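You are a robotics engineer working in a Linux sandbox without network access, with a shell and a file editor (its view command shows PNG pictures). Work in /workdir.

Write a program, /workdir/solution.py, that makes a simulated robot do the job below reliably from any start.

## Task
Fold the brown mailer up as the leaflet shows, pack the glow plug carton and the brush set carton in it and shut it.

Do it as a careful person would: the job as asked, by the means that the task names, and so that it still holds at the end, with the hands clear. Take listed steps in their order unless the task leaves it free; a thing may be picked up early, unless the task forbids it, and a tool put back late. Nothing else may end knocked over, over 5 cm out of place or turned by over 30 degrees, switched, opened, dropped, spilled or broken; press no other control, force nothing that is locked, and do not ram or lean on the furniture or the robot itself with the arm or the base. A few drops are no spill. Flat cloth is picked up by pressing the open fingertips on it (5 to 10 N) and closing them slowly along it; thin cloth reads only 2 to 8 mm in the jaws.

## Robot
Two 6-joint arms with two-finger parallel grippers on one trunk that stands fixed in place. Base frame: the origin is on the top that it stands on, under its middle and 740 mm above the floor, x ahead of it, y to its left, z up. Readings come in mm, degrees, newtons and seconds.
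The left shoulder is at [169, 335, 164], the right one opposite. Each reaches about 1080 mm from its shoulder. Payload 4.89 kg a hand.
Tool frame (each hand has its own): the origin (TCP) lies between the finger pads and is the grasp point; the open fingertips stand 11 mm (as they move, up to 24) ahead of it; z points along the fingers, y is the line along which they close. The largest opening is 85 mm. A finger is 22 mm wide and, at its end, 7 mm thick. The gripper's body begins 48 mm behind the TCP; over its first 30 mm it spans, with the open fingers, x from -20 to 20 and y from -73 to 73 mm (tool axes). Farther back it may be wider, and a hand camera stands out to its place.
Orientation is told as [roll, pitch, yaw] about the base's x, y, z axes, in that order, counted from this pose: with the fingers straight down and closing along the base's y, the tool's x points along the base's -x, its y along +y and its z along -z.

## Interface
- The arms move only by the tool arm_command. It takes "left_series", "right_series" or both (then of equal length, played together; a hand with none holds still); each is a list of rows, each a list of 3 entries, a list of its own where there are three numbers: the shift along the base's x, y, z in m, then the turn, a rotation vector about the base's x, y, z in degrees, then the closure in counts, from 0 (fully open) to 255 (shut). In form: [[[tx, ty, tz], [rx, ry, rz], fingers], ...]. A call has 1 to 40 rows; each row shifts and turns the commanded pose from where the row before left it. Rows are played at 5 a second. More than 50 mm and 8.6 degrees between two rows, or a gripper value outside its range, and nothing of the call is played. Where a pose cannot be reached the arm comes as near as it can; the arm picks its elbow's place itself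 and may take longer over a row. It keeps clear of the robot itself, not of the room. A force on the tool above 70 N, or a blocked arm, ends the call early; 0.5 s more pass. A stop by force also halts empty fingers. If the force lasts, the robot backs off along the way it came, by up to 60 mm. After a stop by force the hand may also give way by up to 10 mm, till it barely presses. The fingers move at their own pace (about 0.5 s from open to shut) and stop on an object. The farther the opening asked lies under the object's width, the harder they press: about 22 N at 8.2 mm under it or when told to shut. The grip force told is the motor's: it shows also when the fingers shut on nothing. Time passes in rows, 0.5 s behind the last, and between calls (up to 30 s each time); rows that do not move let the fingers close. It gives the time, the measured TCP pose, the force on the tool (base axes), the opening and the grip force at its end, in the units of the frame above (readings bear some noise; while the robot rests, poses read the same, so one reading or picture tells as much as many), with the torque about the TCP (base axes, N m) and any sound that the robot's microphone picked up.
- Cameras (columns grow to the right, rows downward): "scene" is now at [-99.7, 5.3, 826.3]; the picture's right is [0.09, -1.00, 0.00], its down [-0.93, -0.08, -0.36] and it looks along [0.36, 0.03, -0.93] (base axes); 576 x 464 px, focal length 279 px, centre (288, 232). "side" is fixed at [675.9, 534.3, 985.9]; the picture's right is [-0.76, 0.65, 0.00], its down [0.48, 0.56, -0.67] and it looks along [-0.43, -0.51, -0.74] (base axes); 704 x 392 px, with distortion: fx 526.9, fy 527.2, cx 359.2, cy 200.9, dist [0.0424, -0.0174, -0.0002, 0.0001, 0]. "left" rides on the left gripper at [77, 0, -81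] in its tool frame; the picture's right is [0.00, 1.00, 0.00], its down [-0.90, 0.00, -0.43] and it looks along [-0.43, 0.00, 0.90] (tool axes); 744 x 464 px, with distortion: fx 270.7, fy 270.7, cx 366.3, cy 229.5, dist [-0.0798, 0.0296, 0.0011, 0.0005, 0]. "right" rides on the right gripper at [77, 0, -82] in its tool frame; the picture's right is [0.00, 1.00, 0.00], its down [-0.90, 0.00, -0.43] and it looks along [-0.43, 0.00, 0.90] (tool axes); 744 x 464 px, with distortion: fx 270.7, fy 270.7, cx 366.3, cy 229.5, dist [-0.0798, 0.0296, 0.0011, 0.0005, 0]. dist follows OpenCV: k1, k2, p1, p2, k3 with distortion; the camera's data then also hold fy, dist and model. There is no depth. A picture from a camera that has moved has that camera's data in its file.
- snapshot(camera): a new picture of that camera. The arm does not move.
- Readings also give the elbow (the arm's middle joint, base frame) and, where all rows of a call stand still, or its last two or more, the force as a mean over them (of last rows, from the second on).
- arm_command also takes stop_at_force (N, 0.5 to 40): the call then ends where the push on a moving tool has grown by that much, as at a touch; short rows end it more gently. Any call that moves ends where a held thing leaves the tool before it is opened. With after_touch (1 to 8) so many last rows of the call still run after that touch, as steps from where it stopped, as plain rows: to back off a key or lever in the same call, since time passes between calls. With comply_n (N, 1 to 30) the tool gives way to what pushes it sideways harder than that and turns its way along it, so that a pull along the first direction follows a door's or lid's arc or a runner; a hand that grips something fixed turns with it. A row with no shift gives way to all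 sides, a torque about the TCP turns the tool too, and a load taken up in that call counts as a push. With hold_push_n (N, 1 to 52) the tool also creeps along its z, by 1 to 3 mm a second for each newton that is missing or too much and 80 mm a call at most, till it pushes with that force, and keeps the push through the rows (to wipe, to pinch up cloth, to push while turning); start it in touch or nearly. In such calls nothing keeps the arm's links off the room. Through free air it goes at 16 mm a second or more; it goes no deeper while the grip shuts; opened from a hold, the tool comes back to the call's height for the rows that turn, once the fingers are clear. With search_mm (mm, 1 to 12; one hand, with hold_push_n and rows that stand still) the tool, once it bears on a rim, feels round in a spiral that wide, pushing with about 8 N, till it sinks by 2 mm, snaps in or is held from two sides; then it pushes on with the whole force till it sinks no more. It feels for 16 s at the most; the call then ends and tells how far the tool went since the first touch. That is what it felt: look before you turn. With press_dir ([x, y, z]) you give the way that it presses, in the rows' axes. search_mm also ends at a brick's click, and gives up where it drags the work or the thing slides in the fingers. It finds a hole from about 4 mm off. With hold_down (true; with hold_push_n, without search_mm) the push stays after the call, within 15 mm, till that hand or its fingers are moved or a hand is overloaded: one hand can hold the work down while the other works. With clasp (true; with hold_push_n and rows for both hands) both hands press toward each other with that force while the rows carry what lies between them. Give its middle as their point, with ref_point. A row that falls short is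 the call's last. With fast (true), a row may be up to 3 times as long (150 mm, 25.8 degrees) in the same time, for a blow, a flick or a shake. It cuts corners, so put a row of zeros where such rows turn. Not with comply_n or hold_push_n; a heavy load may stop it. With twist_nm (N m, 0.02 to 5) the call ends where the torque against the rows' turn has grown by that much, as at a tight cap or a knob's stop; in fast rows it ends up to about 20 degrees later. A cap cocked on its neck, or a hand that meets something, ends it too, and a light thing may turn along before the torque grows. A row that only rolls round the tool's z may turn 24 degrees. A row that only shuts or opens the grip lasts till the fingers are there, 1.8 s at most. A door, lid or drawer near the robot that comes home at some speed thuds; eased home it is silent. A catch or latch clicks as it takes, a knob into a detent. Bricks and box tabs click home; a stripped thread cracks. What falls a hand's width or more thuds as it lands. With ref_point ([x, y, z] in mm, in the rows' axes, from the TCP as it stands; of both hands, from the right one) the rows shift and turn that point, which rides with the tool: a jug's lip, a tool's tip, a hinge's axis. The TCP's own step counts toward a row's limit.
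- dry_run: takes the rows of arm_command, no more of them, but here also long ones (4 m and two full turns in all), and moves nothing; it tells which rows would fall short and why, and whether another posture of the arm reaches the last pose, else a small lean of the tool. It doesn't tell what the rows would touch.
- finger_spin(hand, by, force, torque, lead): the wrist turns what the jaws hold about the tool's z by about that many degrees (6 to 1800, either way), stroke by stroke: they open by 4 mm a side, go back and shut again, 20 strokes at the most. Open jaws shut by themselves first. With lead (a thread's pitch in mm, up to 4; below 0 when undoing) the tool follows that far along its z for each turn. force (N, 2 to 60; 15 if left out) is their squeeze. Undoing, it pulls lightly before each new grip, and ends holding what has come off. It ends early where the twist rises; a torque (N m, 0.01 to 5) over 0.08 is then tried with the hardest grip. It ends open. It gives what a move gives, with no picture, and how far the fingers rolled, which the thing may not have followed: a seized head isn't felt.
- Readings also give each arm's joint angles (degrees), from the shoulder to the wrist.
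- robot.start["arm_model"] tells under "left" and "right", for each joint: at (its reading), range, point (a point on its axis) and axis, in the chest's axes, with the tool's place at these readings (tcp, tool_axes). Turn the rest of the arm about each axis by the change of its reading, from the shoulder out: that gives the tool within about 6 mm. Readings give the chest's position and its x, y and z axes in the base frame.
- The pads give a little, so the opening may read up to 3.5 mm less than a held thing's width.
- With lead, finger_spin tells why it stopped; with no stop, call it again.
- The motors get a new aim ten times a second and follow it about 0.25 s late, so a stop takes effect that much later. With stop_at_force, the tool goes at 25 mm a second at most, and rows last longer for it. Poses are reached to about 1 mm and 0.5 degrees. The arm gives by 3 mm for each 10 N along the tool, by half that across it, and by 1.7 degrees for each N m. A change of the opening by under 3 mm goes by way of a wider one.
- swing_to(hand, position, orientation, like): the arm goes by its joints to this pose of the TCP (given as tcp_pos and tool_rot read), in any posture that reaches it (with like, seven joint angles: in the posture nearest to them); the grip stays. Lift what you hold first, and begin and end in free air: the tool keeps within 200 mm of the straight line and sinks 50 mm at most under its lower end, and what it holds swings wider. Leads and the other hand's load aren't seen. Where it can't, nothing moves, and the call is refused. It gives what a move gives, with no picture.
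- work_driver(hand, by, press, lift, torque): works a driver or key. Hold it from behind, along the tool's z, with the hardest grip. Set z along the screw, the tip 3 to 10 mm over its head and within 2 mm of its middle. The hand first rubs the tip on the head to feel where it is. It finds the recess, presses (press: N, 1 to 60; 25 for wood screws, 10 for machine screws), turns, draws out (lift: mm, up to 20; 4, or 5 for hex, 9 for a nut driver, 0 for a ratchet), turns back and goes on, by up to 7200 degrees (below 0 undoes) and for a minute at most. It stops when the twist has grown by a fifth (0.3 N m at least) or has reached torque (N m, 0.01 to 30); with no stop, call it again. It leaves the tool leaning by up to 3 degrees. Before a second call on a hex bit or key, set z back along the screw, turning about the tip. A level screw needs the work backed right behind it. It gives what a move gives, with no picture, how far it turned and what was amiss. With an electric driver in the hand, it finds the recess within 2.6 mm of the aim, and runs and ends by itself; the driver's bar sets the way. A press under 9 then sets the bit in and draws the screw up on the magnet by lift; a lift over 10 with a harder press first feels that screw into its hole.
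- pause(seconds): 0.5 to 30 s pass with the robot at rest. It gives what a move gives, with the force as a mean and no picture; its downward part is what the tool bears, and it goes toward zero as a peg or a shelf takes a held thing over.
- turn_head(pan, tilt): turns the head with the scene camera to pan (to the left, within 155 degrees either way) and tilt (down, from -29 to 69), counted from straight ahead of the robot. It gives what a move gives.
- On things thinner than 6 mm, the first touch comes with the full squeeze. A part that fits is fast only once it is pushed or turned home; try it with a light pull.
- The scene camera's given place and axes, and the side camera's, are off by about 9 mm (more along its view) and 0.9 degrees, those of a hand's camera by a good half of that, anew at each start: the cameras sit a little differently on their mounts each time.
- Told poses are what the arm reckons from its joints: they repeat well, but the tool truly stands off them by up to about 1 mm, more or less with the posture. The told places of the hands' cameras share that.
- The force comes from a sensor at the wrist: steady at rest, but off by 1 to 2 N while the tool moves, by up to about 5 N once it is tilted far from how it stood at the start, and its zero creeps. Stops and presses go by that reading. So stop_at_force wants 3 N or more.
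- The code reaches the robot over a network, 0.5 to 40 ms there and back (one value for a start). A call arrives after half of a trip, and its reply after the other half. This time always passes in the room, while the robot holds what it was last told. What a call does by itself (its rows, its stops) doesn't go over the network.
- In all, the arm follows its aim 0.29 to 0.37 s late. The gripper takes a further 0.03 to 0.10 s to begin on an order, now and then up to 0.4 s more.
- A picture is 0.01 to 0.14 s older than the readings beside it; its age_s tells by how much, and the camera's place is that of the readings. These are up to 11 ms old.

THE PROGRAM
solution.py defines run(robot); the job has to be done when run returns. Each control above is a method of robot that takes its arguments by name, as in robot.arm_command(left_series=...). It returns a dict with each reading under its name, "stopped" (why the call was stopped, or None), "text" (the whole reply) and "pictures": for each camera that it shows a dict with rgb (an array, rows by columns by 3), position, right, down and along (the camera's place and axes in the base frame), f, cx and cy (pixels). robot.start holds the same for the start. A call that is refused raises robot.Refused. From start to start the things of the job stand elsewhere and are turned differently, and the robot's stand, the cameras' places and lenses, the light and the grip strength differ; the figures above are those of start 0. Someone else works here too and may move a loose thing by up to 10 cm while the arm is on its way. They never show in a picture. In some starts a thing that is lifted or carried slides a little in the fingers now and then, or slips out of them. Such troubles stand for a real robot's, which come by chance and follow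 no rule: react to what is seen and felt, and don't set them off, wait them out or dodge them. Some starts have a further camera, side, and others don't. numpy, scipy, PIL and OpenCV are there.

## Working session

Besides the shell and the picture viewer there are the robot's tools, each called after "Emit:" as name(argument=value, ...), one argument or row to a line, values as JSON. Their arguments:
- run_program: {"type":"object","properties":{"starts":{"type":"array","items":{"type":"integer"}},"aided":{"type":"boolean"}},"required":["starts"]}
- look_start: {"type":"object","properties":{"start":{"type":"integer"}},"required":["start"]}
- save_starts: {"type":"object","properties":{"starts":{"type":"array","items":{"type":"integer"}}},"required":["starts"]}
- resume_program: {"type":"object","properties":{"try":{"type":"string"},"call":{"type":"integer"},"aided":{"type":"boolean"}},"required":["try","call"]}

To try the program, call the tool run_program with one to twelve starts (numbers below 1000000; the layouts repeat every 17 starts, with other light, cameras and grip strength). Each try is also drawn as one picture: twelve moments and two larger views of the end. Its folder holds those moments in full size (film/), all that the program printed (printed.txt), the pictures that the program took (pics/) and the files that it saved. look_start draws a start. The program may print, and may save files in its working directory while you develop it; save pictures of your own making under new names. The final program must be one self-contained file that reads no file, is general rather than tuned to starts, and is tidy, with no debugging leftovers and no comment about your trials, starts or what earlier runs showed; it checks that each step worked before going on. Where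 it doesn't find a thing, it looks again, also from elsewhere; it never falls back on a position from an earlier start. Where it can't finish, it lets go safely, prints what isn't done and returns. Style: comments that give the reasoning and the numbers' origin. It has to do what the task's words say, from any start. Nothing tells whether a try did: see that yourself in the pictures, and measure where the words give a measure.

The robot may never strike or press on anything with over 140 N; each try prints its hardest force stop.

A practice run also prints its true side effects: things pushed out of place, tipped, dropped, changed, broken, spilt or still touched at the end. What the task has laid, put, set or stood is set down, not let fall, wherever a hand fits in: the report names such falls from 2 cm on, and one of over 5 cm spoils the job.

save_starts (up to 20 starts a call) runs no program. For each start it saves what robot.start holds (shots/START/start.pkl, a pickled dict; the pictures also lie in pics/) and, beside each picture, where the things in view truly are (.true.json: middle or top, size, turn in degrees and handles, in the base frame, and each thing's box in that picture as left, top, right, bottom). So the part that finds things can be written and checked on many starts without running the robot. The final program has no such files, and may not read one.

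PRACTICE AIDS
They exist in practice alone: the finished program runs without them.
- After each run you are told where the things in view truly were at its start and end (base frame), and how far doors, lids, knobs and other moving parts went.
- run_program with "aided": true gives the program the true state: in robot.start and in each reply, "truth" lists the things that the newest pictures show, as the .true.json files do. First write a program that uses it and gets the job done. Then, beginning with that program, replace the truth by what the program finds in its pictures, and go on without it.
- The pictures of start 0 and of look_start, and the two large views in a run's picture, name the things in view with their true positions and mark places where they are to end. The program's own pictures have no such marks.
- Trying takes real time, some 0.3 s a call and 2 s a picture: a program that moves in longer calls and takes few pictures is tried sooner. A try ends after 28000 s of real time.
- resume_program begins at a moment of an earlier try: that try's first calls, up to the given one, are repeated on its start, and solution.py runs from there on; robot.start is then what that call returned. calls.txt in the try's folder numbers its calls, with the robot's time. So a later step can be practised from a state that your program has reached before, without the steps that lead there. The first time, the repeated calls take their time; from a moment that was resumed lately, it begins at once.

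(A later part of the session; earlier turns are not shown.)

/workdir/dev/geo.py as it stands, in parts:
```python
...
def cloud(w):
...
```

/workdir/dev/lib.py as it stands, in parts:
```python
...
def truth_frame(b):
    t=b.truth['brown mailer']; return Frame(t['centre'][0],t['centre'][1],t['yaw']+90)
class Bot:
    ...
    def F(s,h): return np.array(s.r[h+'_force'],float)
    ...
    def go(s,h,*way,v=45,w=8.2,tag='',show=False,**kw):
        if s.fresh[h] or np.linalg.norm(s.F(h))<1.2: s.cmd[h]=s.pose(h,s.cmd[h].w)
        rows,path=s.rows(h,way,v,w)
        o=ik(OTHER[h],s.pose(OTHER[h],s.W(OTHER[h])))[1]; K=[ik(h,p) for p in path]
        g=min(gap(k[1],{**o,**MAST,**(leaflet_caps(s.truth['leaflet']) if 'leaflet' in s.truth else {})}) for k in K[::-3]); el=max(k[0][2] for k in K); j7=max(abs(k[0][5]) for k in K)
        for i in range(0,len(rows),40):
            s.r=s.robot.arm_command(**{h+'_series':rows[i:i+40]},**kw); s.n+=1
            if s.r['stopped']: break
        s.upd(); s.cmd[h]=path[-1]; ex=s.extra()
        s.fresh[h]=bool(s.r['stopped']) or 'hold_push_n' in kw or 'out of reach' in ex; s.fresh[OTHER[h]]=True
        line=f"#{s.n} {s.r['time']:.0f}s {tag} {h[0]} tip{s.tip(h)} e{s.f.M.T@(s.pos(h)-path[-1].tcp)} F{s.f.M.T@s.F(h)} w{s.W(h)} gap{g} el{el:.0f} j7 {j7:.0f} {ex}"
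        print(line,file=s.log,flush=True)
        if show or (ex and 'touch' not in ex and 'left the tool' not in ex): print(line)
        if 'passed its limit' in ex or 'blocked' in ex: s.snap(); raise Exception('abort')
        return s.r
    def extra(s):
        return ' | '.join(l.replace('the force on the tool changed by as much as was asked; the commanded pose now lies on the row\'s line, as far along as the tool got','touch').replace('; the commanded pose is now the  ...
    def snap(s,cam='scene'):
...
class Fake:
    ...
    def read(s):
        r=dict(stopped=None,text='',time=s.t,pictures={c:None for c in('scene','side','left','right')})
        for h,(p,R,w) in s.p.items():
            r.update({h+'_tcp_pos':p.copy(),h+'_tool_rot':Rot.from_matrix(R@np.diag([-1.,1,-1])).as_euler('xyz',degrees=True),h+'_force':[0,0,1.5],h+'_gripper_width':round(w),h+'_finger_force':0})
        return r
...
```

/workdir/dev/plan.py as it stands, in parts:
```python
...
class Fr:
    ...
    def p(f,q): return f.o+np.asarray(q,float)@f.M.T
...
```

```bash
cd /workdir; mkdir -p src; cat > src/a_geom.py <<'E'
from collections import namedtuple

import cv2
import numpy as np
from scipy.spatial.transform import Rotation

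# ---------------------------------------------------------------- geometry (mm, degrees)

HANDS = ('left', 'right')
OTHER = {'left': 'right', 'right': 'left'}
SIGN = {'left': 1, 'right': -1}
UP = np.array([0., 0., 1.])


def vec(*values):
    return np.array(values, float)


def sind(a):
    return np.sin(np.radians(a))


def cosd(a):
    return np.cos(np.radians(a))


def atand(y, x):
    return np.degrees(np.arctan2(y, x))


def wrap(a):
    return (a + 180) % 360 - 180


def dot(a, b):
    return (a * b).sum(-1)


def norm(a):
    return np.linalg.norm(a, axis=-1)


def heading(a):
    return np.stack([cosd(a), sind(a), np.zeros(np.shape(a))], -1)


def turn(rotvec):
    return Rotation.from_rotvec(rotvec, degrees=True).as_matrix()


def steps(first, last, most):
    """Evenly spaced values from first to last, at most `most` apart."""
    return np.linspace(first, last, int(np.ceil(abs(last - first) / most)) + 1)


# A hand's pose: the TCP, the azimuth on which its camera stands, its lean from the vertical
# (a level vector, in degrees, towards where the wrist goes) and the opening.
Pose = namedtuple('Pose', 'tcp cam lean w')


def tool_axes(cam, lean):
    return turn(np.cross(UP, lean)) @ np.stack([heading(cam), heading(cam - 90), -UP], 1)


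def tip_length(w):
    """How far the fingertips stand ahead of the TCP: they swing on links, 11 open to 24 shut."""
    return np.sqrt(57.15 ** 2 - (w / 2 - 5.6) ** 2) - 33.25


class Frame:
    """A frame on the table. With s = -1 its Y is mirrored, so one recipe serves both sides."""

    def __init__(self, x, y, angle, s=1):
        self.origin, self.angle, self.s = vec(x, y, 0), angle, s
        self.axes = np.stack([heading(angle), s * heading(angle + 90), UP], 1)

    def side(self, s):
        return Frame(*self.origin[:2], self.angle, s)

    def world(self, points):
        return self.origin + np.asarray(points, float) @ self.axes.T

    def local(self, points):
        return (np.asarray(points, float) - self.origin) @ self.axes

    def tip(self, point, cam, w=0, lean=(0, 0), off=(0, 0)):
        """The pose with the fingertips' middle, or the spot `off` from it (tool x, y), at point."""
        cam, lean = self.angle + self.s * cam, self.axes @ vec(*lean, 0)
        spot = vec(off[0], self.s * off[1], tip_length(w))
        return Pose(self.world(point) - tool_axes(cam, lean) @ spot, cam, lean, w)


def withdrawn(pose, by):
    """The pose drawn back along the fingers."""
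    return pose._replace(tcp=pose.tcp - by * tool_axes(pose.cam, pose.lean)[:, 2])


def raised(pose, by):
    return pose._replace(tcp=pose.tcp + by * UP)


# ---------------------------------------------------------------- the mailer
# The blank as measured in pictures of it. Origin: middle of the base, X towards the lid.

CARD = 3.0
Panel = namedtuple('Panel', 'parent hinge azimuth outline')


def make_panels():
    def whole(half):
        return half + [(x, -y) for x, y in half[::-1]]

    panels = {
        'base': Panel(None, None, None, whole([(-54, 90.5), (54, 90.5)])),
        'front': Panel('base', (-54, 0), 180, whole([(-119, 87), (-54, 87)])),
        'back': Panel('base', (54, 0), 0, whole([(54, 87), (119, 87)])),
        'lid': Panel('back', (119, 0), 0, whole([(119, 80), (224, 80)])),
        'tuck': Panel('lid', (224, 0), 0, whole([(224, 74.5), (270, 74.5), (282, 60)]))}
    ear = [(57.5, 87), (116.5, 87), (115, 113), (101, 137.5), (57.5, 137.5)]
    wing = [(122, 80), (125, 95), (136, 114), (165, 135), (198, 135), (217, 80)]
    for s in (1, -1):
        for name, parent, outline in (
                ('front ear', 'front', [(-x, y) for x, y in ear]),
                ('back ear', 'back', ear),
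                ('wing', 'lid', wing),
                ('outer', 'base', [(-55.5, 90.5), (55.5, 90.5), (55.5, 155.5), (-55.5, 155.5)]),
                ('top', ('outer', s), [(-55.5, 155.5), (55.5, 155.5), (51.5, 162), (-51.5, 162)]),
                ('inner', ('top', s), [(-51.5, 162), (51.5, 162), (49, 226), (-49, 226)])):
            panels[name, s] = Panel(parent, (0, s * outline[0][1]), s * 90, [(x, s * y) for x, y in outline])
    return panels


PANELS = make_panels()


def placed(folds):
    """Each panel's rotation and shift in the mailer's frame, for these fold angles."""
    places = {'base': (np.eye(3), np.zeros(3))}
    for name, panel in PANELS.items():
        if panel.parent:
            fold = turn(np.cross(heading(panel.azimuth), UP) * folds.get(name, 0))
            hinge = vec(*panel.hinge, CARD / 2)
            rotation, shift = places[panel.parent]
            places[name] = rotation @ fold, rotation @ (hinge - fold @ hinge) + shift
    return places
E
cat > src/b_arm.py <<'E'
# ---------------------------------------------------------------- the arms' reach
# Link lengths as robot.start['arm_model'] gives them; the radii wrap the links.

ARM_BASE = vec(60, -420, 164)
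LINK_RADII = vec(70, 60, 52, 58, 42, 42, 42, 42, 20, 20, 13, 13)
MAST = (np.array([[(0, 0, 0), (-60, 0, 85), (-10, 0, 100)]], float),
        np.array([[(0, 0, 50), (25, 0, 85), (-100, 0, 800)]], float), vec(45, 30, 22))
Posture = namedtuple('Posture', 'pan elbow roll links')


def posture(hand, pose, shifts=np.zeros((1, 3))):
    """The arm's elbow-up posture for the pose under each of the shifts, its links as capsules."""
    mirror = vec(1, -SIGN[hand], 1)
    axes = tool_axes(pose.cam, pose.lean)
    tx, tz = axes[:, 0] * mirror, axes[:, 2] * mirror
    tcp = (pose.tcp + shifts) * mirror
    base, flange = ARM_BASE + 0 * tcp, tcp - 242 * tz
    d = flange - base
    pan = atand(d[:, 1], d[:, 0]) - np.degrees(np.arcsin(np.minimum(1, 134 / norm(d[:, :2]))))
    out, across = heading(pan), heading(pan + 90)
    link = np.cross(tz, across)
    link /= norm(link)[:, None]
    wrist2 = flange - 100 * link
    wrist1 = wrist2 - 127 * across
    x, z = dot(wrist1 - base, out), (wrist1 - base)[:, 2]
    bend = np.degrees(np.arccos(np.clip((x * x + z * z - 425 ** 2 - 392 ** 2) / (2 * 425 * 392), -1, 1)))
    rise = (atand(x, z) - atand(392 * sind(bend), 425 + 392 * cosd(bend)))[:, None]
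    elbow = base + 425 * (sind(rise) * out + cosd(rise) * UP)
    ty, half = np.cross(tz, tx), pose.w / 2
    knuckles, camera = tcp - 62 * tz, tcp - 90 * tz + 77 * tx
    ends = [(base - 164 * UP, base), (base, base + 150 * across),
            (base + 138 * across, elbow + 138 * across), (elbow, elbow + 150 * across),
            (elbow + 7 * across, wrist1), (wrist1 - 10 * across, wrist2),
            (wrist2 - 15 * link, flange), (flange - 15 * tz, tcp - 100 * tz),
            (knuckles - (42 + half / 4) * ty, knuckles + (42 + half / 4) * ty),
            (camera - 10 * ty, camera + 10 * ty),
            (tcp + half * ty + 10 * tz, tcp + (half + 15) * ty - 35 * tz),
            (tcp - half * ty + 10 * tz, tcp - (half + 15) * ty - 35 * tz)]
    first, last = (np.stack(end, 1) * mirror for end in zip(*ends))
    roll = atand(dot(np.cross(tx, link), tz), -dot(link, tx))
    return Posture(-SIGN[hand] * pan, bend, roll, (first, last, LINK_RADII))


def gap(one, other):
    """The least distance between two sets of capsules."""
    u, v = (one[1] - one[0])[:, :, None], (other[1] - other[0])[:, None]
    w = one[0][:, :, None] - other[0][:, None]
    uu, uv, vv, uw, vw = dot(u, u), dot(u, v), dot(v, v), dot(u, w), dot(v, w)
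    t = np.clip((uv * vw - vv * uw) / (uu * vv - uv * uv + 1e-6), 0, 1)
    k = np.clip((uv * t + vw) / vv, 0, 1)
    t = np.clip((uv * k - uw) / uu, 0, 1)
    return (norm(w + t[..., None] * u - k[..., None] * v) - one[2][:, None] - other[2]).min((1, 2))


# ---------------------------------------------------------------- moving the hands

class Trouble(Exception):
    """A step did not go as meant."""


def blend(a, b, t):
    return Pose(*[p + (q - p) * t for p, q in zip(a[:3], b[:3])], b.w)


def unwound(hand, pose):
    """The wrist cannot roll the camera through the way the arm points: count it from there."""
    pan = posture(hand, pose).pan[0]
    return pose._replace(cam=pan + (pose.cam - pan) % 360)


def sampled(hand, way, step, swing):
    """The poses along a way, no more than step mm and swing degrees apart."""
    way = [unwound(hand, pose) for pose in way]
    path = []
    for a, b in zip(way, way[1:]):
        turned = np.hypot(b.cam - a.cam, norm(b.lean - a.lean))
        count = int(max(1, np.ceil(max(norm(b.tcp - a.tcp) / step, turned / swing) - 1e-6)))
        path += [blend(a, b, i / count) for i in range(1, count + 1)]
    return path


class Hands:
    def __init__(self, robot):
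        self.robot, self.reading = robot, robot.start
        self.heard = ''
        self.opening = {h: 0 if self.reading[h + '_finger_force'] > 5 else self.width(h) for h in HANDS}
        self.aim = {h: None for h in HANDS}

    def width(self, hand):
        return self.reading[hand + '_gripper_width']

    def force(self, hand):
        return vec(*self.reading[hand + '_force'])

    def axes(self, hand):
        told = Rotation.from_euler('xyz', self.reading[hand + '_tool_rot'], degrees=True)
        return told.as_matrix() @ np.diag([-1., 1, -1])

    def pose(self, hand):
        axes = self.axes(hand)
        back = -axes[:, 2]
        level = vec(back[0], back[1], 0)
        lean = level * atand(norm(level), back[2]) / max(norm(level), 1e-9)
        camera = turn(-np.cross(UP, lean)) @ axes[:, 0]
        return Pose(vec(*self.reading[hand + '_tcp_pos']), atand(camera[1], camera[0]), lean, self.opening[hand])

    def fingertips(self, hand):
        return self.pose(hand).tcp + tip_length(self.width(hand)) * self.axes(hand)[:, 2]

    def play(self, hand, path, **options):
        """One call through these poses. Rows count from the last aim, from which a loaded arm gives way."""
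        last = self.aim[hand] or self.pose(hand)
        rows = []
        for pose in path:
            change = tool_axes(pose.cam, pose.lean) @ tool_axes(last.cam, last.lean).T
            rows.append([((pose.tcp - last.tcp) / 1000).tolist(),
                         Rotation.from_matrix(change).as_rotvec(degrees=True).tolist(),
                         int(round(255 * (1 - pose.w / 85.2)))])
            last = pose
        self.reading = self.robot.arm_command(**{hand + '_series': rows}, **options)
        self.heard += self.reading['text']
        self.opening[hand] = last.w
        reset = self.reading['stopped'] or 'hold_push_n' in options or 'measured one' in self.reading['text']
        self.aim = {hand: None if reset or norm(self.force(hand)) < 1.2 else last, OTHER[hand]: None}
        return self.reading['stopped']

    def move(self, hand, *way, step=45, swing=8.2):
        """Go through the poses. A call also ends when something comes off the fingers: then go on."""
        path = sampled(hand, [self.aim[hand] or self.pose(hand), *way], step, swing)
        for _ in range(8):
            part, path = path[:40], path[40:]
            if self.play(hand, part):
                if 'left the tool' not in self.reading['text']:
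                    raise Trouble(f'the {hand} arm was stopped: {self.reading["stopped"]}')
                here = self.pose(hand)
                nearest = int(np.argmin([norm(pose.tcp - here.tcp) for pose in part]))
                path = sampled(hand, [here, part[nearest]], step, swing) + part[nearest + 1:] + path
            if not path:
                return
        raise Trouble(f'the {hand} arm keeps stopping')

    def feel(self, hand, pose, force):
        """Go slowly towards the pose; True if the hand touched something on the way."""
        path = sampled(hand, [self.aim[hand] or self.pose(hand), pose], 5, 8.2)
        return bool(self.play(hand, path, stop_at_force=force))

    def grip(self, hand, w):
        self.move(hand, (self.aim[hand] or self.pose(hand))._replace(w=w))

    def press(self, hand, force):
        """Press straight down and keep pressing while the other hand works."""
        self.aim[hand] = None
        if self.play(hand, [self.pose(hand)] * 3, hold_push_n=force, hold_down=True, press_dir=[0, 0, -1]):
            raise Trouble(f'the {hand} hand could not hold the mailer down')

    def wait(self, seconds):
        self.reading = self.robot.pause(seconds=seconds)
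E
cat > dev/dbg.py <<'E'
"""development harness: loads src/*.py into one namespace and adds logging / truth"""
import glob,re,time
for _f in sorted(glob.glob('/workdir/src/*.py')): exec(compile(open(_f).read(),_f,'exec'))
np.set_printoptions(precision=1,suppress=True,linewidth=200)
TN={'front wall':'front','back wall':'back','lid':'lid','tuck flap':'tuck'}
for _n,_s in (('left',1),('right',-1)):
    for _a,_b in (('front ear','front ear'),('back ear','back ear'),('lid wing','wing'),('outer wall','outer'),('wall top','top'),('inner wall','inner')): TN[_n+' '+_a]=(_b,_s)
def short(n): return n if isinstance(n,str) else ''.join(w[0] for w in n[0].split())+'+-'[n[1]<0]
def extra(text): return ' | '.join(l for l in text.split('\n') if not l.startswith(('time','left_','right_','chest','head pan','left joint','right joint','truth','stops so')))[:170]
class Spy:
    def __init__(s,robot):
        s.robot=robot; s.start=robot.start; s.Refused=robot.Refused; s.n=0; s.log=open('log.txt','w'); s.truth={}; s.f=Frame(0,0,0); s.folds={}; s.take(robot.start); s.show=False; s.hands=None
    def take(s,r):
        s.new={}
        for t in r.get('truth',[]) or []:
            n=t['name'].replace('brown mailer ',''); s.truth[n]=t
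            if n in TN: s.folds[TN[n]]=s.new[TN[n]]=t['now']
            if n=='brown mailer': s.f=Frame(*t['centre'][:2],t['yaw']+90); s.new['pose']=t
    def say(s,line,show=False):
        print(line,file=s.log,flush=True)
        if show or s.show: print(line)
    def arm_command(s,**kw):
        r=s.robot.arm_command(**kw); s.n+=1; ex=extra(r['text'])
        for h in HANDS:
            if h+'_series' in kw:
                H=Hands.__new__(Hands); H.reading=r; H.opening={h:0}; F=s.f.side(1)
                s.say(f"#{s.n} {r['time']:.0f}s {h[0]}{len(kw[h+'_series'])} tip{F.local(H.fingertips(h))} F{H.force(h)@F.axes} w{H.width(h)} oF{H.force(OTHER[h])@F.axes} el{r[h+'_joint angles'][3]:.0f} j7 {r[h+'_joint angles'][6]:.0f} {ex}",bool(ex) and 'left the tool' not in ex and 'as much as was asked' not in ex)
        return r
    def snapshot(s,camera):
        r=s.robot.snapshot(camera=camera); s.n+=1; s.take(r); t=s.new.pop('pose',None)
        s.say(f"#{s.n} {camera} "+' '.join(f'{short(k)}={v:.0f}' for k,v in s.new.items() if abs(v)>1.5)+(f" at{t['centre']} {t['yaw']+90:.0f} tilt{t['tilt']}" if t else ''),s.loud)
        return r
    loud=True
    def __getattr__(s,name):
        def call(**kw):
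            r=getattr(s.robot,name)(**kw); s.n+=name!='dry_run'; s.say(f'#{s.n} {name} {kw}'); return r
        return call
E
cat > dev/clr.py <<'E'
"""clearance of the gripper's point cloud from the panels"""
import sys; sys.path.insert(0,'/workdir/dev')
from dbg import *
from geo import cloud
def pdist(P,n,T):
    R,t=T[n]; q=(P-t)@R; out=np.array(PANELS[n].outline,float); e=np.roll(out,-1,0)-out
    d=q[:,None,:2]-out; k=np.clip((d*e).sum(-1)/(e*e).sum(-1),0,1); de=np.linalg.norm(d-k[...,None]*e,axis=-1).min(1)
    cr=d[...,0]*e[:,1]-d[...,1]*e[:,0]; de[(cr>0).all(1)|(cr<0).all(1)]=0
    return np.hypot(de,q[:,2]-1.5).min()-1.5
def wcloud(p): R=tool_axes(p.cam,p.lean); return {k:p.tcp+v@R.T for k,v in cloud(p.w).items()}
def clear(p,folds,lim=8,skip=()):
    T=placed(folds); out=[]
    for k,P in wcloud(p).items():
        if P[:,2].min()<lim and k!='pad': out.append((round(P[:,2].min()),k+'-table'))
        for n in PANELS:
            if n in skip: continue
            d=pdist(P,n,T)
            if d<lim: out.append((round(d),k+'-'+short(n)))
    return ' '.join(f'{b}:{a}' for a,b in sorted(out))
def between(p,q):
    from scipy.spatial import cKDTree
    return round(cKDTree(np.vstack(list(wcloud(p).values()))).query(np.vstack(list(wcloud(q).values())))[0].min())
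F0=Frame(0,0,0)
E
python3 dev/plan.py | head -38; cat runs/024_start12/printed.txt | tail; tail -8 runs/024_start12/calls.txt | cut -c1-150; tail -5 runs/024_start12/log.txt
```

```text
back_ear -25 [ 81.9 131.   44.8] [(-1, 'link-LBE'), (-1, 'link-LLW'), (-1, 'pad-LBE')] 157
back_ear -10 [ 71.5 139.1  45.2] [(-1, 'link-LBE'), (-1, 'link-LLW'), (-1, 'pad-LBE')] 162
back_ear 5 [ 61.  143.8  45.5] [(-1, 'pad-LBE'), (1, 'link-LBE'), (3, 'link-LLW')] 163
back_ear 20 [ 48.8 145.3  46. ] [(0, 'pad-LBE'), (2, 'link-LBE')] 162
back_ear 35 [ 37.2 143.6  46.4] [(0, 'pad-LBE'), (6, 'link-LBE')] 159
back_ear 50 [ 26.5 138.7  46.7] [(0, 'pad-LBE')] 153
back_ear 65 [ 17.2 130.4  47.1] [(0, 'pad-LBE')] 144
back_ear 80 [ 10.6 119.1  47.3] [(0, 'pad-LBE')] 132
back_ear 95 [  7.9 105.9  47.4] [(0, 'pad-LBE'), (4, 'pad-LFE'), (6, 'link-LFE')] 119
back_ear 110 [ 7.8 96.9 47.4] [(-1, 'link-LFE'), (0, 'pad-LBE'), (1, 'pad-LFE')] 110
back_ear 125 [ 9.7 88.  47.3] [(0, 'link-LFE'), (0, 'pad-LBE'), (1, 'pad-LFE')] 101
back_ear 140 [14.  79.2 47.2] [(0, 'pad-LBE'), (3, 'link-LFE'), (4, 'pad-LFE')] 92
back_ear 155 [20.8 71.3 46.9] [(0, 'pad-LBE'), (1, 'link-LFE')] 85
front_ear -25 [-87.3 122.1  51.4] [(0, 'link-LFE'), (0, 'pad-LFE')] 131
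front_ear -10 [-76.2 128.7  51.8] [(-1, 'link-LFE'), (0, 'pad-LFE')] 134
front_ear 5 [-64.8 131.7  52.2] [(0, 'link-LFE'), (0, 'pad-LFE')] 133
front_ear 20 [-56.3 132.6  52.5] [(0, 'link-LFE'), (0, 'pad-LFE')] 132
front_ear 35 [-47.  131.4  52.8] [(0, 'pad-LFE'), (2, 'link-LFE')] 130
front_ear 50 [-37.5 127.6  53.1] [(0, 'pad-LFE'), (2, 'link-LFE')] 125
front_ear 65 [-28.8 120.8  53.4] [(0, 'pad-LFE'), (3, 'link-LFE')] 117
front_ear 80 [-22.  111.1  53.7] [(0, 'pad-LFE'), (4, 'link-LFE')] 107
front_ear 95 [-18.1 100.6  53.8] [(0, 'pad-LFE'), (1, 'link-LFE'), (8, 'link-FW')] 96
front_ear 110 [-16.6  90.7  53.9] [(-1, 'link-LFE'), (0, 'pad-LFE'), (8, 'link-FW')] 86
front_ear 125 [-18.   80.   53.8] [(-1, 'link-LFE'), (0, 'pad-LFE'), (6, 'link-FW')] 76
front_ear 140 [-22.7  69.4  53.7] [(-1, 'link-LFE'), (0, 'pad-LFE'), (1, 'link-FW')] 66
front_ear 155 [-30.3  60.4  53.4] [(-1, 'link-FW'), (-1, 'link-LFE'), (-1, 'pad-LFE')] 57
wing -10 [ 75.  134.  135.1] [(-1, 'link-LLW'), (-1, 'pad-LLW')] 208
wing 5 [ 64.  138.8 135.5] [(-1, 'link-LLW'), (-1, 'pad-LLW')] 211
wing 20 [ 51.2 140.2 135.9] [(0, 'link-LLW'), (0, 'pad-LLW')] 211
wing 35 [ 39.2 138.2 136.4] [(0, 'pad-LLW'), (2, 'link-LLW')] 208
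wing 50 [ 28.1 133.  136.7] [(0, 'pad-LLW'), (6, 'link-LLW')] 203
wing 65 [ 18.1 124.2 137. ] [(0, 'pad-LLW')] 195
wing 80 [ 10.1 112.2 137.1] [(0, 'pad-LLW')] 183
wing 95 [  5.8  98.3 136.9] [(0, 'pad-LLW')] 170
wing 110 [  4.9  86.7 136.5] [(0, 'pad-LLW')] 159
wing 125 [  6.3  76.4 136. ] [(0, 'pad-LLW')] 149
wing 140 [ 10.4  66.4 135.2] [(0, 'pad-LLW')] 140
wing 155 [ 17.5  57.8 134.3] [(0, 'pad-LLW')] 128
#1 snap scene back wall=56 tuck flap=80 lid=2 [([251.0, -88.0, 2.0], -90.0, 0)]
edge off 1.2 z0 0.6
#8 121s preload r tip[-129.   -40.     0.6] e[-3.7  0.1  0.8] F[-12.9  -0.9   5.4] w0.0 gap(43, 'w3-w2') el153 j7 51 
#9 124s lift r tip[-88.9 -40.   53.6] e[-1.4  0.1 -0.6] F[-4.1 -0.6 -0.3] w0.0 gap(48, 'w3-w2') el152 j7 55 
#13 snap scene front wall=30 tuck flap=77 back wall=56 [([254.0, -89.0, 2.0], -90.0, 0)]
#17 142s push r tip[-15.5 -44.7  29.4] e[-1.1  0.4  9.4] F[-11.7  -5.5  29. ] w0.0 gap(102, 'knuckle-bracket') el151 j7 55 
#19 snap side front wall=74 left front ear=-2 right front ear=-2 back wall=56 [([259.0, -89.0, 2.0], -89.0, 0)]
#22 snap scene front wall=74 right front ear=-2 left front ear=-2 back wall=56 [([259.0, -89.0, 2.0], -89.0, 0)]
65 132.9 s arm_command
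66 137.2 s arm_command
67 141.8 s arm_command
68 143.9 s arm_command
69 143.9 s snapshot
70 145.0 s arm_command
71 146.3 s arm_command
72 146.3 s snapshot
#16 137s behind r tip[-133.1  -45.6   14.8] e[-0.2 -0.6  0.9] F[0.1 0.  0.7] w0.0 gap(95, 'knuckle-bracket') el152 j7 50 
#17 142s push r tip[-15.5 -44.7  29.4] e[-1.1  0.4  9.4] F[-11.7  -5.5  29. ] w0.0 gap(102, 'knuckle-bracket') el151 j7 55 
#18 144s back r tip[-83.8 -44.9  96.5] e[ 0.4  0.2 -0. ] F[-0.4 -0.3 -0.3] w0.0 gap(139, 'knuckle-bracket') el147 j7 55 
#20 145s up l tip[ -1.8 195.   24.4] e[  -1.5    0.9 -134.7] F[-0.1  0.3  1.3] w72.8 gap(161, 'knuckle-bracket') el140 j7 53 stopped in row 3 (left hand): the held thing left the tool
#21 146s up l tip[ -0.5 194.4 157.4] e[-0.2  0.4 -0.8] F[-0.4  0.3  0. ] w70.0 gap(169, 'w3-w2') el138 j7 53 
```

```bash
cd /workdir; cat > src/c_moves.py <<'E'
# ---------------------------------------------------------------- the hand movements of each fold
# All are given in the mailer's frame, with the working hand on its +Y side.

# A crease springs back to 0.6 of the angle at which it was held for some seconds, so each is
# held at about 146 degrees to stand square afterwards.
DWELL = 6
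STANDING = {'front': 87, 'back': 87, 'tuck': 80}


def against(f, panel, folds, point, cam, lean=(0, 0)):
    """The shut fingertips (22 x 14 mm) laid against the outside of a panel, at this flat point."""
    rotation, shift = placed(folds)[panel]
    outward = -rotation[:, 2]
    along = outward @ tool_axes(cam, vec(*lean, 0))
    reach = 11 * abs(along[0]) + 7 * abs(along[1]) + 12 * max(0, along[2])
    return f.tip(rotation @ vec(*point, 0) + shift + reach * outward, cam, 0, lean)


def base_hold(f):
    """On the base, away from the side that is worked on, leaning clear of the tuck overhead."""
    return f.tip((-12, -55, CARD), -90, 50, (-8, -5))


def flap_hold(f):
    """On the far side flap, beyond the ears, so that a wall can lie over the base."""
    return f.tip((0, -200, CARD), -90, 70)


def front_sweep(f, cam=90):
    def at(a):
        return against(f, 'front', {'front': a}, (-54 - 50, 45), cam)
    start = f.tip((-136, 45, 8), cam)
    there = [raised(start, 90), start] + [at(a) for a in steps(30, 151, 10)]
    return there, [at(a) for a in (135, 115, 95, 75)] + [raised(at(70), 60)]


def back_sweep(f, cam=90):
    def at(a, r):
        return against(f, 'back', {'back': a}, (54 + r, 40), cam)
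    start = f.tip((232, 40, 55), cam)
    there = [raised(start, 150), start] + [at(a, 156) for a in steps(30, 128, 8)]
    there += [at(128, 100), at(130, 50), at(140, 50), at(151, 50)]
    return there, [at(140, 50), at(128, 50), at(126, 156)] + [at(a, 156) for a in steps(118, 78, 8)] + [raised(at(76, 156), 60)]


def ear_sweep(f, ear):
    x, lean = (82, (-18, 42)) if ear == 'back ear' else (-80, (-4, 8))

    def at(a):
        return against(f, (ear, 1), {**STANDING, (ear, 1): a}, (x, 127), 180, lean)
    start = f.tip((np.sign(x) * 92, 150, 28), 180, 0, lean)
    there = [withdrawn(start, 70), start] + [at(a) for a in steps(-25, 153, 12)]
    return there, [at(a) for a in (135, 115, 95, 75)] + [withdrawn(at(70), 70)]


def roll_way(f):
    """One finger raises the side flap, tips it over the ears and draws it down inside."""
    def at(y, z, w, lean):
        return f.tip((-8, y, z), 180, w, (-7, lean), off=(0, -w / 2 - 3.5))
    rise = [at(238, 110, 0, 20), at(238, 15, 0, 20), at(216, 18, 0, 20), at(202, 36, 0, 20), at(190, 53, 0, 20)]
    rise += [at(93 + 110 * cosd(a), 110 * sind(a), 0, 20) for a in steps(35, 105, 7)]
    over = [at(56, 100, 20, 20), at(53, 90, 40, 20), at(52, 80, 50, 20), at(52, 70, 50, 20), at(52, 55, 50, 15)]
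    home = [at(55, 42, 46, 8), at(62, 34, 36, 3), at(70, 30, 22, 0), at(76, 30, 15, 0)]
    return rise, over, home


def edge_pose(f, panel, y, cam, u, a=0, lean=0):
    """The side of the shut fingertips at u from the hinge of a panel's free edge that stands at angle a."""
    hinge, azimuth = {'front': ((-54, y), 180), 'tuck': ((224, y), 0), 'inner': ((y, 155.5), 90)}[panel]
    out = heading(azimuth)
    point = vec(*hinge, CARD / 2) + (u * cosd(a) + 1.8 * sind(a)) * out + (u * sind(a) - 1.8 * cosd(a)) * UP
    return f.tip(point, cam, 0, lean * out[:2], off=(-11 * np.sign(cosd(cam - azimuth)), 0))


EDGE = {'front': 65, 'tuck': 58, 'inner': 70.5}
E
cat > src/f_job.py <<'E'
class Job:
    def __init__(self, robot):
        self.robot, self.hands = robot, Hands(robot)
        self.frame = None

    def look(self):
        self.robot.snapshot(camera='scene')
        self.frame = self.robot.f

    def rest_pose(self, hand):
        return Pose(vec(300, SIGN[hand] * 300, 280), SIGN[hand] * 90, np.zeros(3), 0)

    def travel(self, hand, pose, height=250):
        here = self.hands.pose(hand)
        self.hands.move(hand, *[p._replace(tcp=vec(*p.tcp[:2], max(p.tcp[2], height))) for p in (here, pose)], pose)

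    def retire(self, hand):
        self.travel(hand, self.rest_pose(hand))

    def hold(self, hand, pose, force):
        self.travel(hand, withdrawn(pose, 200))
        self.hands.move(hand, withdrawn(pose, 15), withdrawn(pose, 4))
        self.hands.press(hand, force)

    def let_go(self, hand):
        self.hands.move(hand, withdrawn(self.hands.pose(hand), 200))
        self.retire(hand)

    def sweep(self, hand, there, back):
        self.travel(hand, there[0])
        self.hands.move(hand, there[1])
        self.hands.move(hand, *there[2:], step=25)
        self.hands.wait(DWELL)
        self.robot.snapshot(camera='side')
        self.hands.move(hand, *back, step=30)
        self.robot.snapshot(camera='side')

    def slide(self, hand, point, cam, goal):
        f, hands = self.frame, self.hands
        over = f.tip(point, cam, 40)
        self.travel(hand, raised(over, 60))
        hands.move(hand, over, step=30)
        hands.grip(hand, 0)
        turned = wrap(goal.angle - f.angle)
        frames = [Frame(*(f.origin + (goal.origin - f.origin) * t)[:2], f.angle + turned * t) for t in steps(0, 1, 0.125)]
        hands.move(hand, *[g.tip(point, cam) for g in frames], step=25, swing=6)
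        hands.grip(hand, 40)
        hands.move(hand, raised(hands.pose(hand), 60))
        self.frame = goal

    def lift_edge(self, hand, f, panel, y, cam, top, tilt):
        hands, length = self.hands, EDGE[panel]

        def at(u, a=0):
            return edge_pose(f, panel, y, cam, u, a, tilt * a / top)
        outward = at(1).tcp - at(0).tcp
        self.travel(hand, raised(at(length + 8), 100))
        hands.move(hand, raised(at(length + 8), 12))
        free = hands.force(hand)
        hands.move(hand, at(length + 8), step=6)
        if (hands.force(hand) - free)[2] > 7:
            raise Trouble(f'the fingers came down on the {panel} instead of beside it')
        u = length - 3.5
        for _ in range(6):
            hands.move(hand, at(u), step=5)
            push = (hands.force(hand) - free) @ outward
            if push > 12:
                break
            u -= min((14.5 - push) / 2.8, 3)
        else:
            raise Trouble(f'the edge of the {panel} was not felt')
        u += (push - 15) / 2.8
        hands.move(hand, *[at(u - 1.5 * a / top, 0.96 * a) for a in (3, 7, 12, 18, *steps(25, top, 7.5))])
        if norm(hands.force(hand) - free) < 1.5:
            raise Trouble(f'the {panel} slipped off the fingers')
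        hands.move(hand, at(u + 12, top), at(u + 30, top))
E
cat > /tmp/c.py <<'E'
import sys; sys.path.insert(0,'/workdir/dev')
from clr import *
S={**STANDING}
for ear in ('back ear','front ear'):
    there,back=ear_sweep(F0,ear); o={('back ear',1):88} if ear=='front ear' else {}
    for p,a in zip(there+back,[-20,-20]+list(steps(-25,153,12))+[135,115,95,88,88]):
        print(ear,round(a),p.tcp,clear(p,{**S,**o,(ear,1):a},6),between(p,base_hold(F0)))
print('hold',clear(base_hold(F0),S,25))
there,back=back_sweep(F0)
for p,a in zip(there,[36,36]+list(steps(30,128,8))+[128,130,140,147]): print('back',round(a),p.tcp,clear(p,{**S,'back':a},6),between(p,flap_hold(F0)))
E
python3 /tmp/c.py
```

```text
back ear -20 [ 65.6 211.6  93.4]  228
back ear -20 [ 85.3 165.5  44.5]  192
back ear -25 [ 82.4 131.   44.2] link-be+:-1 link-w+:-1 pad-be+:-1 158
back ear -13 [ 74.4 137.6  44.6] link-be+:-1 link-w+:-1 pad-be+:-1 162
back ear -1 [ 66.3 142.2  45. ] pad-be+:-1 link-be+:0 link-w+:0 164
back ear 11 [ 57.3 144.8  45.5] pad-be+:-1 link-be+:1 164
back ear 22 [ 47.3 145.2  46. ] pad-be+:0 link-be+:3 162
back ear 34 [ 38.2 143.7  46.5] pad-be+:0 link-be+:6 159
back ear 46 [ 29.6 140.3  47. ] pad-be+:0 155
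back ear 58 [ 21.7 134.7  47.4] pad-be+:0 148
back ear 70 [ 15.2 127.   47.7] pad-be+:0 140
back ear 82 [ 10.6 117.6  48. ] pad-be+:0 131
back ear 94 [  8.5 107.1  48.1] pad-be+:0 120
back ear 106 [ 8.2 99.4 48.1] pad-be+:0 112
back ear 117 [ 9.  92.4 48. ] pad-be+:0 105
back ear 129 [11.2 85.4 47.9] pad-be+:0 98
back ear 141 [15.  78.5 47.7] pad-be+:0 92
back ear 153 [20.3 72.2 47.5] pad-be+:0 86
back ear 135 [12.8 82.  47.8] pad-be+:0 95
back ear 115 [ 8.8 93.9 48.1] pad-be+:0 107
back ear 95 [  8.4 105.9  48.1] pad-be+:0 119
back ear 88 [ 13.  123.2  47.8]  136
back ear 88 [ -4.6 173.   96.6]  175
front ear -20 [-98.5 163.  120.5]  146
front ear -20 [-93.6 153.3  51.3]  133
front ear -25 [-87.4 120.2  49.2] link-fe+:-1 pad-fe+:0 99
front ear -13 [-79.6 126.1  49.6] link-fe+:0 pad-fe+:0 102
front ear -1 [-70.5 130.   50.1] link-fe+:-1 pad-fe+:0 103
front ear 11 [-63.  132.1  50.5] link-fe+:-1 pad-fe+:0 104
front ear 22 [-54.9 132.7  50.9] link-fe+:-1 pad-fe+:0 103
front ear 34 [-46.4 131.5  51.4] link-fe+:-1 pad-fe+:0 101
front ear 46 [-37.9 128.1  51.8] link-fe+:0 pad-fe+:0 97
front ear 58 [-30.1 122.6  52.2] link-fe+:0 pad-fe+:0 92
front ear 70 [-23.5 115.   52.6] link-fe+:-1 pad-fe+:0 84
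front ear 82 [-18.9 105.8  52.8] link-fe+:-1 pad-fe+:0 75
front ear 94 [-16.6  96.9  52.9] link-fe+:-1 pad-fe+:0 66
front ear 106 [-15.5  90.3  53. ] link-fe+:-1 pad-fe+:0 60
front ear 117 [-15.7  83.2  53. ] link-fe+:-1 pad-fe+:0 body-tuck:6 53
front ear 129 [-17.3  75.7  52.9] link-fe+:-1 pad-fe+:0 body-tuck:3 45
front ear 141 [-20.7  68.2  52.7] link-fe+:-1 pad-fe+:0 body-tuck:2 38
front ear 153 [-26.   61.2  52.4] link-fe+:-1 pad-fe+:0 body-tuck:2 31
front ear 135 [-18.7  72.   52.8] link-fe+:-1 pad-fe+:0 body-tuck:3 42
front ear 115 [-15.5  84.7  53. ] link-fe+:-1 pad-fe+:0 54
front ear 95 [-16.4  96.2  52.9] link-fe+:-1 pad-fe+:0 65
front ear 88 [-21.3 111.3  52.7] link-fe+:3 81
front ear 88 [-28.3 124.7 121.7]  100
hold link-front:-1 pad-base:-1 body-tuck:2 body-front:5 pad-front:5 link-fe-:6 body-fe-:7 link-lid:13 link-w-:14 link-back:17 link-base:18 pad-fe-:18 link-table:21 link-be-:22 pad-o-:23
back 36 [232.   40.  228.6]  241
back 36 [232.   40.   78.6] link-tuck:-1 241
back 30 [196.8  40.   89.8] link-tuck:-1 pad-lid:-1 pad-tuck:-1 body-tuck:1 link-lid:4 221
back 38 [187.   40.  108.1] link-tuck:-1 pad-lid:-1 pad-tuck:-1 body-tuck:0 link-lid:5 216
back 45 [174.7  40.  125. ] link-tuck:-1 pad-lid:-1 pad-tuck:-1 body-tuck:4 link-lid:6 211
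back 53 [160.1  40.  140.4] link-tuck:-1 pad-lid:-1 pad-tuck:0 link-lid:5 203
back 60 [143.4  40.  153.7] link-tuck:-1 pad-lid:-1 pad-tuck:0 link-lid:5 194
back 68 [124.8  40.  164.7] pad-lid:-1 pad-tuck:-1 link-tuck:1 link-lid:6 185
back 75 [104.7  40.  173.1] pad-lid:-1 pad-tuck:0 link-tuck:4 176
back 83 [ 83.5  40.  178.6] pad-lid:0 pad-tuck:0 169
back 90 [ 61.7  40.  181.2] pad-lid:0 pad-tuck:0 162
back 98 [ 41.1  40.  180.8] pad-lid:0 pad-tuck:2 158
back 105 [ 20.6  40.  177.7] pad-lid:0 pad-tuck:3 155
back 113 [  0.6  40.  171.9] pad-lid:0 pad-tuck:4 154
back 120 [-18.6  40.  163.4] pad-lid:0 pad-tuck:5 155
back 128 [-36.5  40.  152.4] pad-lid:0 pad-tuck:6 157
back 128 [ -2.   40.  108.2] pad-lid:0 154
back 130 [27.1 40.  67.8] pad-back:0 156
back 140 [19.6 40.  61.9] pad-back:0 155
back 147 [12.6 40.  53.6] pad-back:-1 pad-lid:5 155
```

```bash
cd /workdir; python3 - <<'E'
import re
p='src/c_moves.py'; s=open(p).read()
s=s.replace("f.tip((-12, -55, CARD), -90, 50, (-8, -5))","f.tip((-21, -39, CARD), 180, 0, (-7, -3))").replace("(-80, (-4, 8))","(-80, (-8, 25))")
s=s.replace("f.tip((-8, y, z), 180, w, (-7, lean)","f.tip((-15, y, z), 180, w, (-7, lean)")
s=s.replace("start = f.tip((232, 40, 55), cam)","start = f.tip((245, 40, 55), cam)")
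open(p,'w').write(s)
E
cat > /tmp/c.py <<'E'
import sys; sys.path.insert(0,'/workdir/dev')
from clr import *
S={**STANDING}; G=Frame(235,-50,-35)
hp=posture('right',base_hold(G))
def k(p): q=posture('left',p); return f'gap {gap(q.links,hp.links)[0]:.0f} el {q.elbow[0]:.0f} j7 {q.roll[0]:.0f}'
for ear in ('front ear',):
    there,back=ear_sweep(F0,ear); o={('back ear',1):88} if ear=='front ear' else {}
    for p,g,a in list(zip(there,ear_sweep(G,ear)[0],[-20,-20]+list(steps(-25,153,12))))[1::2]:
        print(ear,round(a),p.tcp,clear(p,{**S,**o,(ear,1):a},6),between(p,base_hold(F0)),k(g))
print('hold',clear(base_hold(F0),{**S,('outer',-1):90,('top',-1):90,('inner',-1):90},15),hp.elbow,hp.roll)
E={**S,('front ear',1):90,('back ear',1):90}
for p,g in zip(sum(roll_way(F0),[]),sum(roll_way(G),[])): print(p.tcp,p.w,clear(p,E,8,[('outer',1),('top',1),('inner',1)]),between(p,base_hold(F0)),k(g))
E
python3 /tmp/c.py
cat > solution.py <<'E'
import sys; sys.path.insert(0,'/workdir/dev')
from dbg import *
def run(robot):
    robot=Spy(robot); j=Job(robot); j.look(); H=j.hands
    f=j.frame.side(-1)
    j.hold('left',flap_hold(f),25)
    j.sweep('right',*front_sweep(f))
    j.sweep('right',*back_sweep(f))
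    j.retire('right'); j.let_go('left'); j.look()
    j.slide('right',(-54,-40,42),-90,Frame(235,-50,-35))
    j.retire('right'); j.look(); f=j.frame
    j.hold('right',base_hold(f),25)
    j.sweep('left',*ear_sweep(f,'back ear'))
    j.sweep('left',*ear_sweep(f,'front ear'))
    j.look()
E
```

```text
front ear -20 [-95.2 160.   49.2]  127 gap 130 el 154 j7 -24
front ear -13 [-81.1 132.8  47.5] pad-fe+:0 link-fe+:1 97 gap 99 el 152 j7 -17
front ear 11 [-64.3 138.7  48.4] pad-fe+:0 link-fe+:2 99 gap 99 el 150 j7 -17
front ear 34 [-47.5 137.8  49.2] pad-fe+:0 link-fe+:5 97 gap 94 el 147 j7 -16
front ear 58 [-31.2 128.6  50.1] pad-fe+:0 87 gap 83 el 145 j7 -13
front ear 82 [-20.3 111.6  50.7] pad-fe+:0 link-fe+:6 70 gap 67 el 143 j7 -9
front ear 106 [-17.1  96.7  50.8] pad-fe+:0 link-fe+:2 56 gap 53 el 142 j7 -7
front ear 129 [-19.   82.2  50.7] link-fe+:0 pad-fe+:0 42 gap 39 el 142 j7 -4
front ear 153 [-27.6  67.8  50.3] link-fe+:-1 pad-fe+:0 link-front:6 29 gap 27 el 143 j7 -2
hold link-i-:-1 link-t-:-1 pad-base:-1 link-o-:0 body-tuck:5 body-front:7 link-front:7 body-i-:10 body-t-:10 link-fe-:14 [142.5] [87.9]
[-17.7 249.3 130.8] 0  217 gap 217 el 135 j7 -29
[-17.7 249.3  35.8] 0  195 gap 193 el 142 j7 -29
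[-17.7 227.3  38.8] 0  173 gap 172 el 143 j7 -26
[-17.7 213.3  56.8] 0  163 gap 160 el 142 j7 -23
[-17.7 201.3  73.8] 0  156 gap 153 el 141 j7 -21
[-17.7 194.5  83.9] 0  153 gap 150 el 140 j7 -20
[-17.7 186.1  94.4] 0  150 gap 146 el 139 j7 -19
[-17.7 176.5 103.9] 0  144 gap 141 el 138 j7 -17
[-17.7 165.9 112. ] 0  133 gap 132 el 138 j7 -15
[-17.7 154.3 118.8] 0  121 gap 121 el 137 j7 -13
[-17.7 142.  124.2] 0  109 gap 110 el 136 j7 -11
[-17.7 129.1 128. ] 0  97 gap 98 el 136 j7 -9
[-17.7 115.8 130.2] 0  84 gap 86 el 135 j7 -7
[-17.7 102.4 130.8] 0  71 gap 73 el 135 j7 -4
[-17.7  89.  129.8] 0  58 gap 59 el 135 j7 -2
[-17.7  75.9 127.1] 0  45 gap 46 el 134 j7 -0
[-17.5  76.8 117.5] 20  35 gap 38 el 135 j7 -0
[-17.1  82.6 102.5] 40  31 gap 32 el 137 j7 -1
[-16.8  85.8  89.4] 50  32 gap 29 el 138 j7 -2
[-16.8  85.8  79.4] 50  32 gap 29 el 138 j7 -2
[-17.   84.8  67.3] 50  24 gap 26 el 138 j7 1
[-17.3  84.2  59.1] 46  17 gap 20 el 136 j7 6
[-17.7  84.6  55.2] 36 body-tuck:6 14 gap 12 el 135 j7 8
[-17.9  84.5  53.5] 22 body-tuck:5 pad-fe+:7 13 gap 9 el 134 j7 10
[-17.9  87.   53.7] 15 body-tuck:5 pad-fe+:6 16 gap 12 el 135 j7 10
```

Emit:
resume_program(
  try="024_start12",
  call=72,
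  aided=true,
)

```text
start 12: the program ran to its end; ended at 250 s after 49 calls; force stops 0; side effects: post box is still touched; picture: runs/035_start12/film.png
truly, at the start (base frame, mm): brown mailer middle [168.0, 50.0, 2.0], turned -101.0 degrees; glow plug carton middle [295.0, 311.0, 9.0], turned -126.0 degrees; brown mailer inside top [172.0, 50.0, 3.0], turned -101.0 degrees; brush set carton middle [22.0, -226.0, 10.0], turned -38.0 degrees; leaflet middle [571.0, 148.0, 133.0], turned -87.0 degrees; pen pot middle [710.0, 500.0, 49.0], turned -90.0 degrees; brown mailer tuck flap middle [416.0, 2.0, 2.0], turned to -0.0 degrees (shut 90.0, open 0.0); brown mailer lid middle [337.0, 18.0, 2.0], turned to -0.0 degrees (shut 90.0, open 0.0); brown mailer right lid wing middle [317.0, -84.0, 2.0], turned to 0.0 degrees (shut 90.0, open 0.0); brown mailer left lid wing middle [356.0, 119.0, 2.0], turned to 0.0 degrees (shut 90.0, open 0.0); brown mailer left inner wall middle [206.0, 241.0, 2.0], turned to 0.0 degrees (shut 90.0, open 0.0); notebook middle [660.0, -320.0, 7.0], turned -102.0 degrees
truly, at the end (base frame, mm): brown mailer middle [236.0, -51.0, 2.0], turned -127.0 degrees; glow plug carton middle [295.0, 311.0, 9.0], turned -126.0 degrees; brush set carton middle [22.0, -226.0, 10.0], turned -38.0 degrees; brown mailer front wall middle [187.0, -15.0, 33.0], turned to 78.0 degrees (shut 90.0, open 0.0); brown mailer right front ear middle [119.0, -102.0, 31.0], turned to -6.1 degrees (shut 90.0, open 0.0); brown mailer right outer wall middle [162.0, -150.0, 2.0], turned to 0.1 degrees (shut 90.0, open 0.0); brown mailer back wall middle [284.0, -87.0, 34.0], turned to 78.7 degrees (shut 90.0, open 0.0); brown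 mailer left front ear middle [259.0, 41.0, 37.0], turned to 89.5 degrees (shut 90.0, open 0.0); brown mailer right back ear middle [221.0, -178.0, 31.0], turned to -9.3 degrees (shut 90.0, open 0.0); brown mailer left wall top middle [331.0, 76.0, 2.0], turned to 0.1 degrees (shut 90.0, open 0.0); brown mailer left outer wall middle [310.0, 48.0, 2.0], turned to 0.0 degrees (shut 90.0, open 0.0); brown mailer left back ear middle [319.0, -1.0, 37.0], turned to 84.3 degrees (shut 90.0, open 0.0); brown mailer right wall top middle [140.0, -179.0, 2.0], turned to 0.0 degrees (shut 90.0, open 0.0); brown mailer left lid wing middle [358.0, -14.0, 117.0], turned to 0.8 degrees (shut 90.0, open 0.0); brown mailer left inner wall middle [352.0, 105.0, 2.0], turned to 0.5 degrees (shut 90.0, open 0.0); brown mailer lid middle [297.0, -97.0, 117.0], turned to 1.3 degrees (shut 90.0, open 0.0)
truly, parts that move: brown mailer tuck flap turns from 90 (shut) to 0 (open) degrees: -0 at the start, -0 to 157.1 on the way, 77.7 at the end; brown mailer lid turns from 90 (shut) to 0 (open) degrees: -0 at the start, -0 to 12.1 on the way, 1.3 at the end; brown mailer right lid wing turns from 90 (shut) to 0 (open) degrees: 0 at the start, 0 to 0.2 on the way, 0.2 at the end; brown mailer left lid wing turns from 90 (shut) to 0 (open) degrees: 0 at the start, 0 to 0.8 on the way, 0.8 at the end; brown mailer left inner wall turns from 90 (shut) to 0 (open) degrees: 0 at the start, 0 to 0.6 on the way, 0.5 at the end; brown mailer back wall turns from 90 (shut) to 0 (open) degrees: -0 at the start, -0.1 to 146.7 on the way, 78.7 at the end; brown mailer left back ear turns from 90 (shut) to 0 (open) degrees: 0 at the start, -24.3 to 143.8 on the way, 84.3 at the end; brown mailer right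 back ear turns from 90 (shut) to 0 (open) degrees: 0 at the start, -24.3 to 0.2 on the way, -9.3 at the end
#1 scene front=74 fe-=-2 fe+=-2 back=56 at[259.0, -89.0, 2.0] 1 tilt0
#9 side front=145 fe-=-19 fe+=-19 back=56 at[263.0, -89.0, 2.0] 2 tilt0
#11 side front=85 fe+=-6 fe-=-6 back=56 at[263.0, -89.0, 2.0] 2 tilt0
#16 side back=147 lid=2 front=85 be+=-24 fe-=-6 fe+=-6 at[261.0, -89.0, 2.0] 2 tilt0
#18 side tuck=77 be+=-9 fe+=-6 lid=2 back=86 front=85 be-=-9 at[261.0, -89.0, 2.0] 2 tilt0
#23 scene tuck=77 lid=2 be-=-9 fe-=-6 back=86 front=85 at[261.0, -89.0, 2.0] 2 tilt0
#31 scene tuck=78 lid=2 be-=-9 back=80 fe+=-6 at[235.0, -50.0, 2.0] -35 tilt0
#39 side be+=144 front=85 fe-=-6 back=81 fe+=-6 be-=-9 at[235.0, -51.0, 2.0] -36 tilt0
#41 side front=85 fe-=-6 back=79 fe+=-6 be+=84 be-=-9 at[235.0, -51.0, 2.0] -36 tilt0
#46 side fe+=152 front=78 be+=84 fe-=-6 back=79 be-=-9 at[236.0, -51.0, 2.0] -37 tilt0
#48 side front=78 fe-=-6 back=79 fe+=90 be-=-9 be+=84 at[236.0, -51.0, 2.0] -37 tilt0
#49 scene front=78 fe-=-6 back=79 fe+=90 be-=-9 be+=84 at[236.0, -51.0, 2.0] -37 tilt0
```

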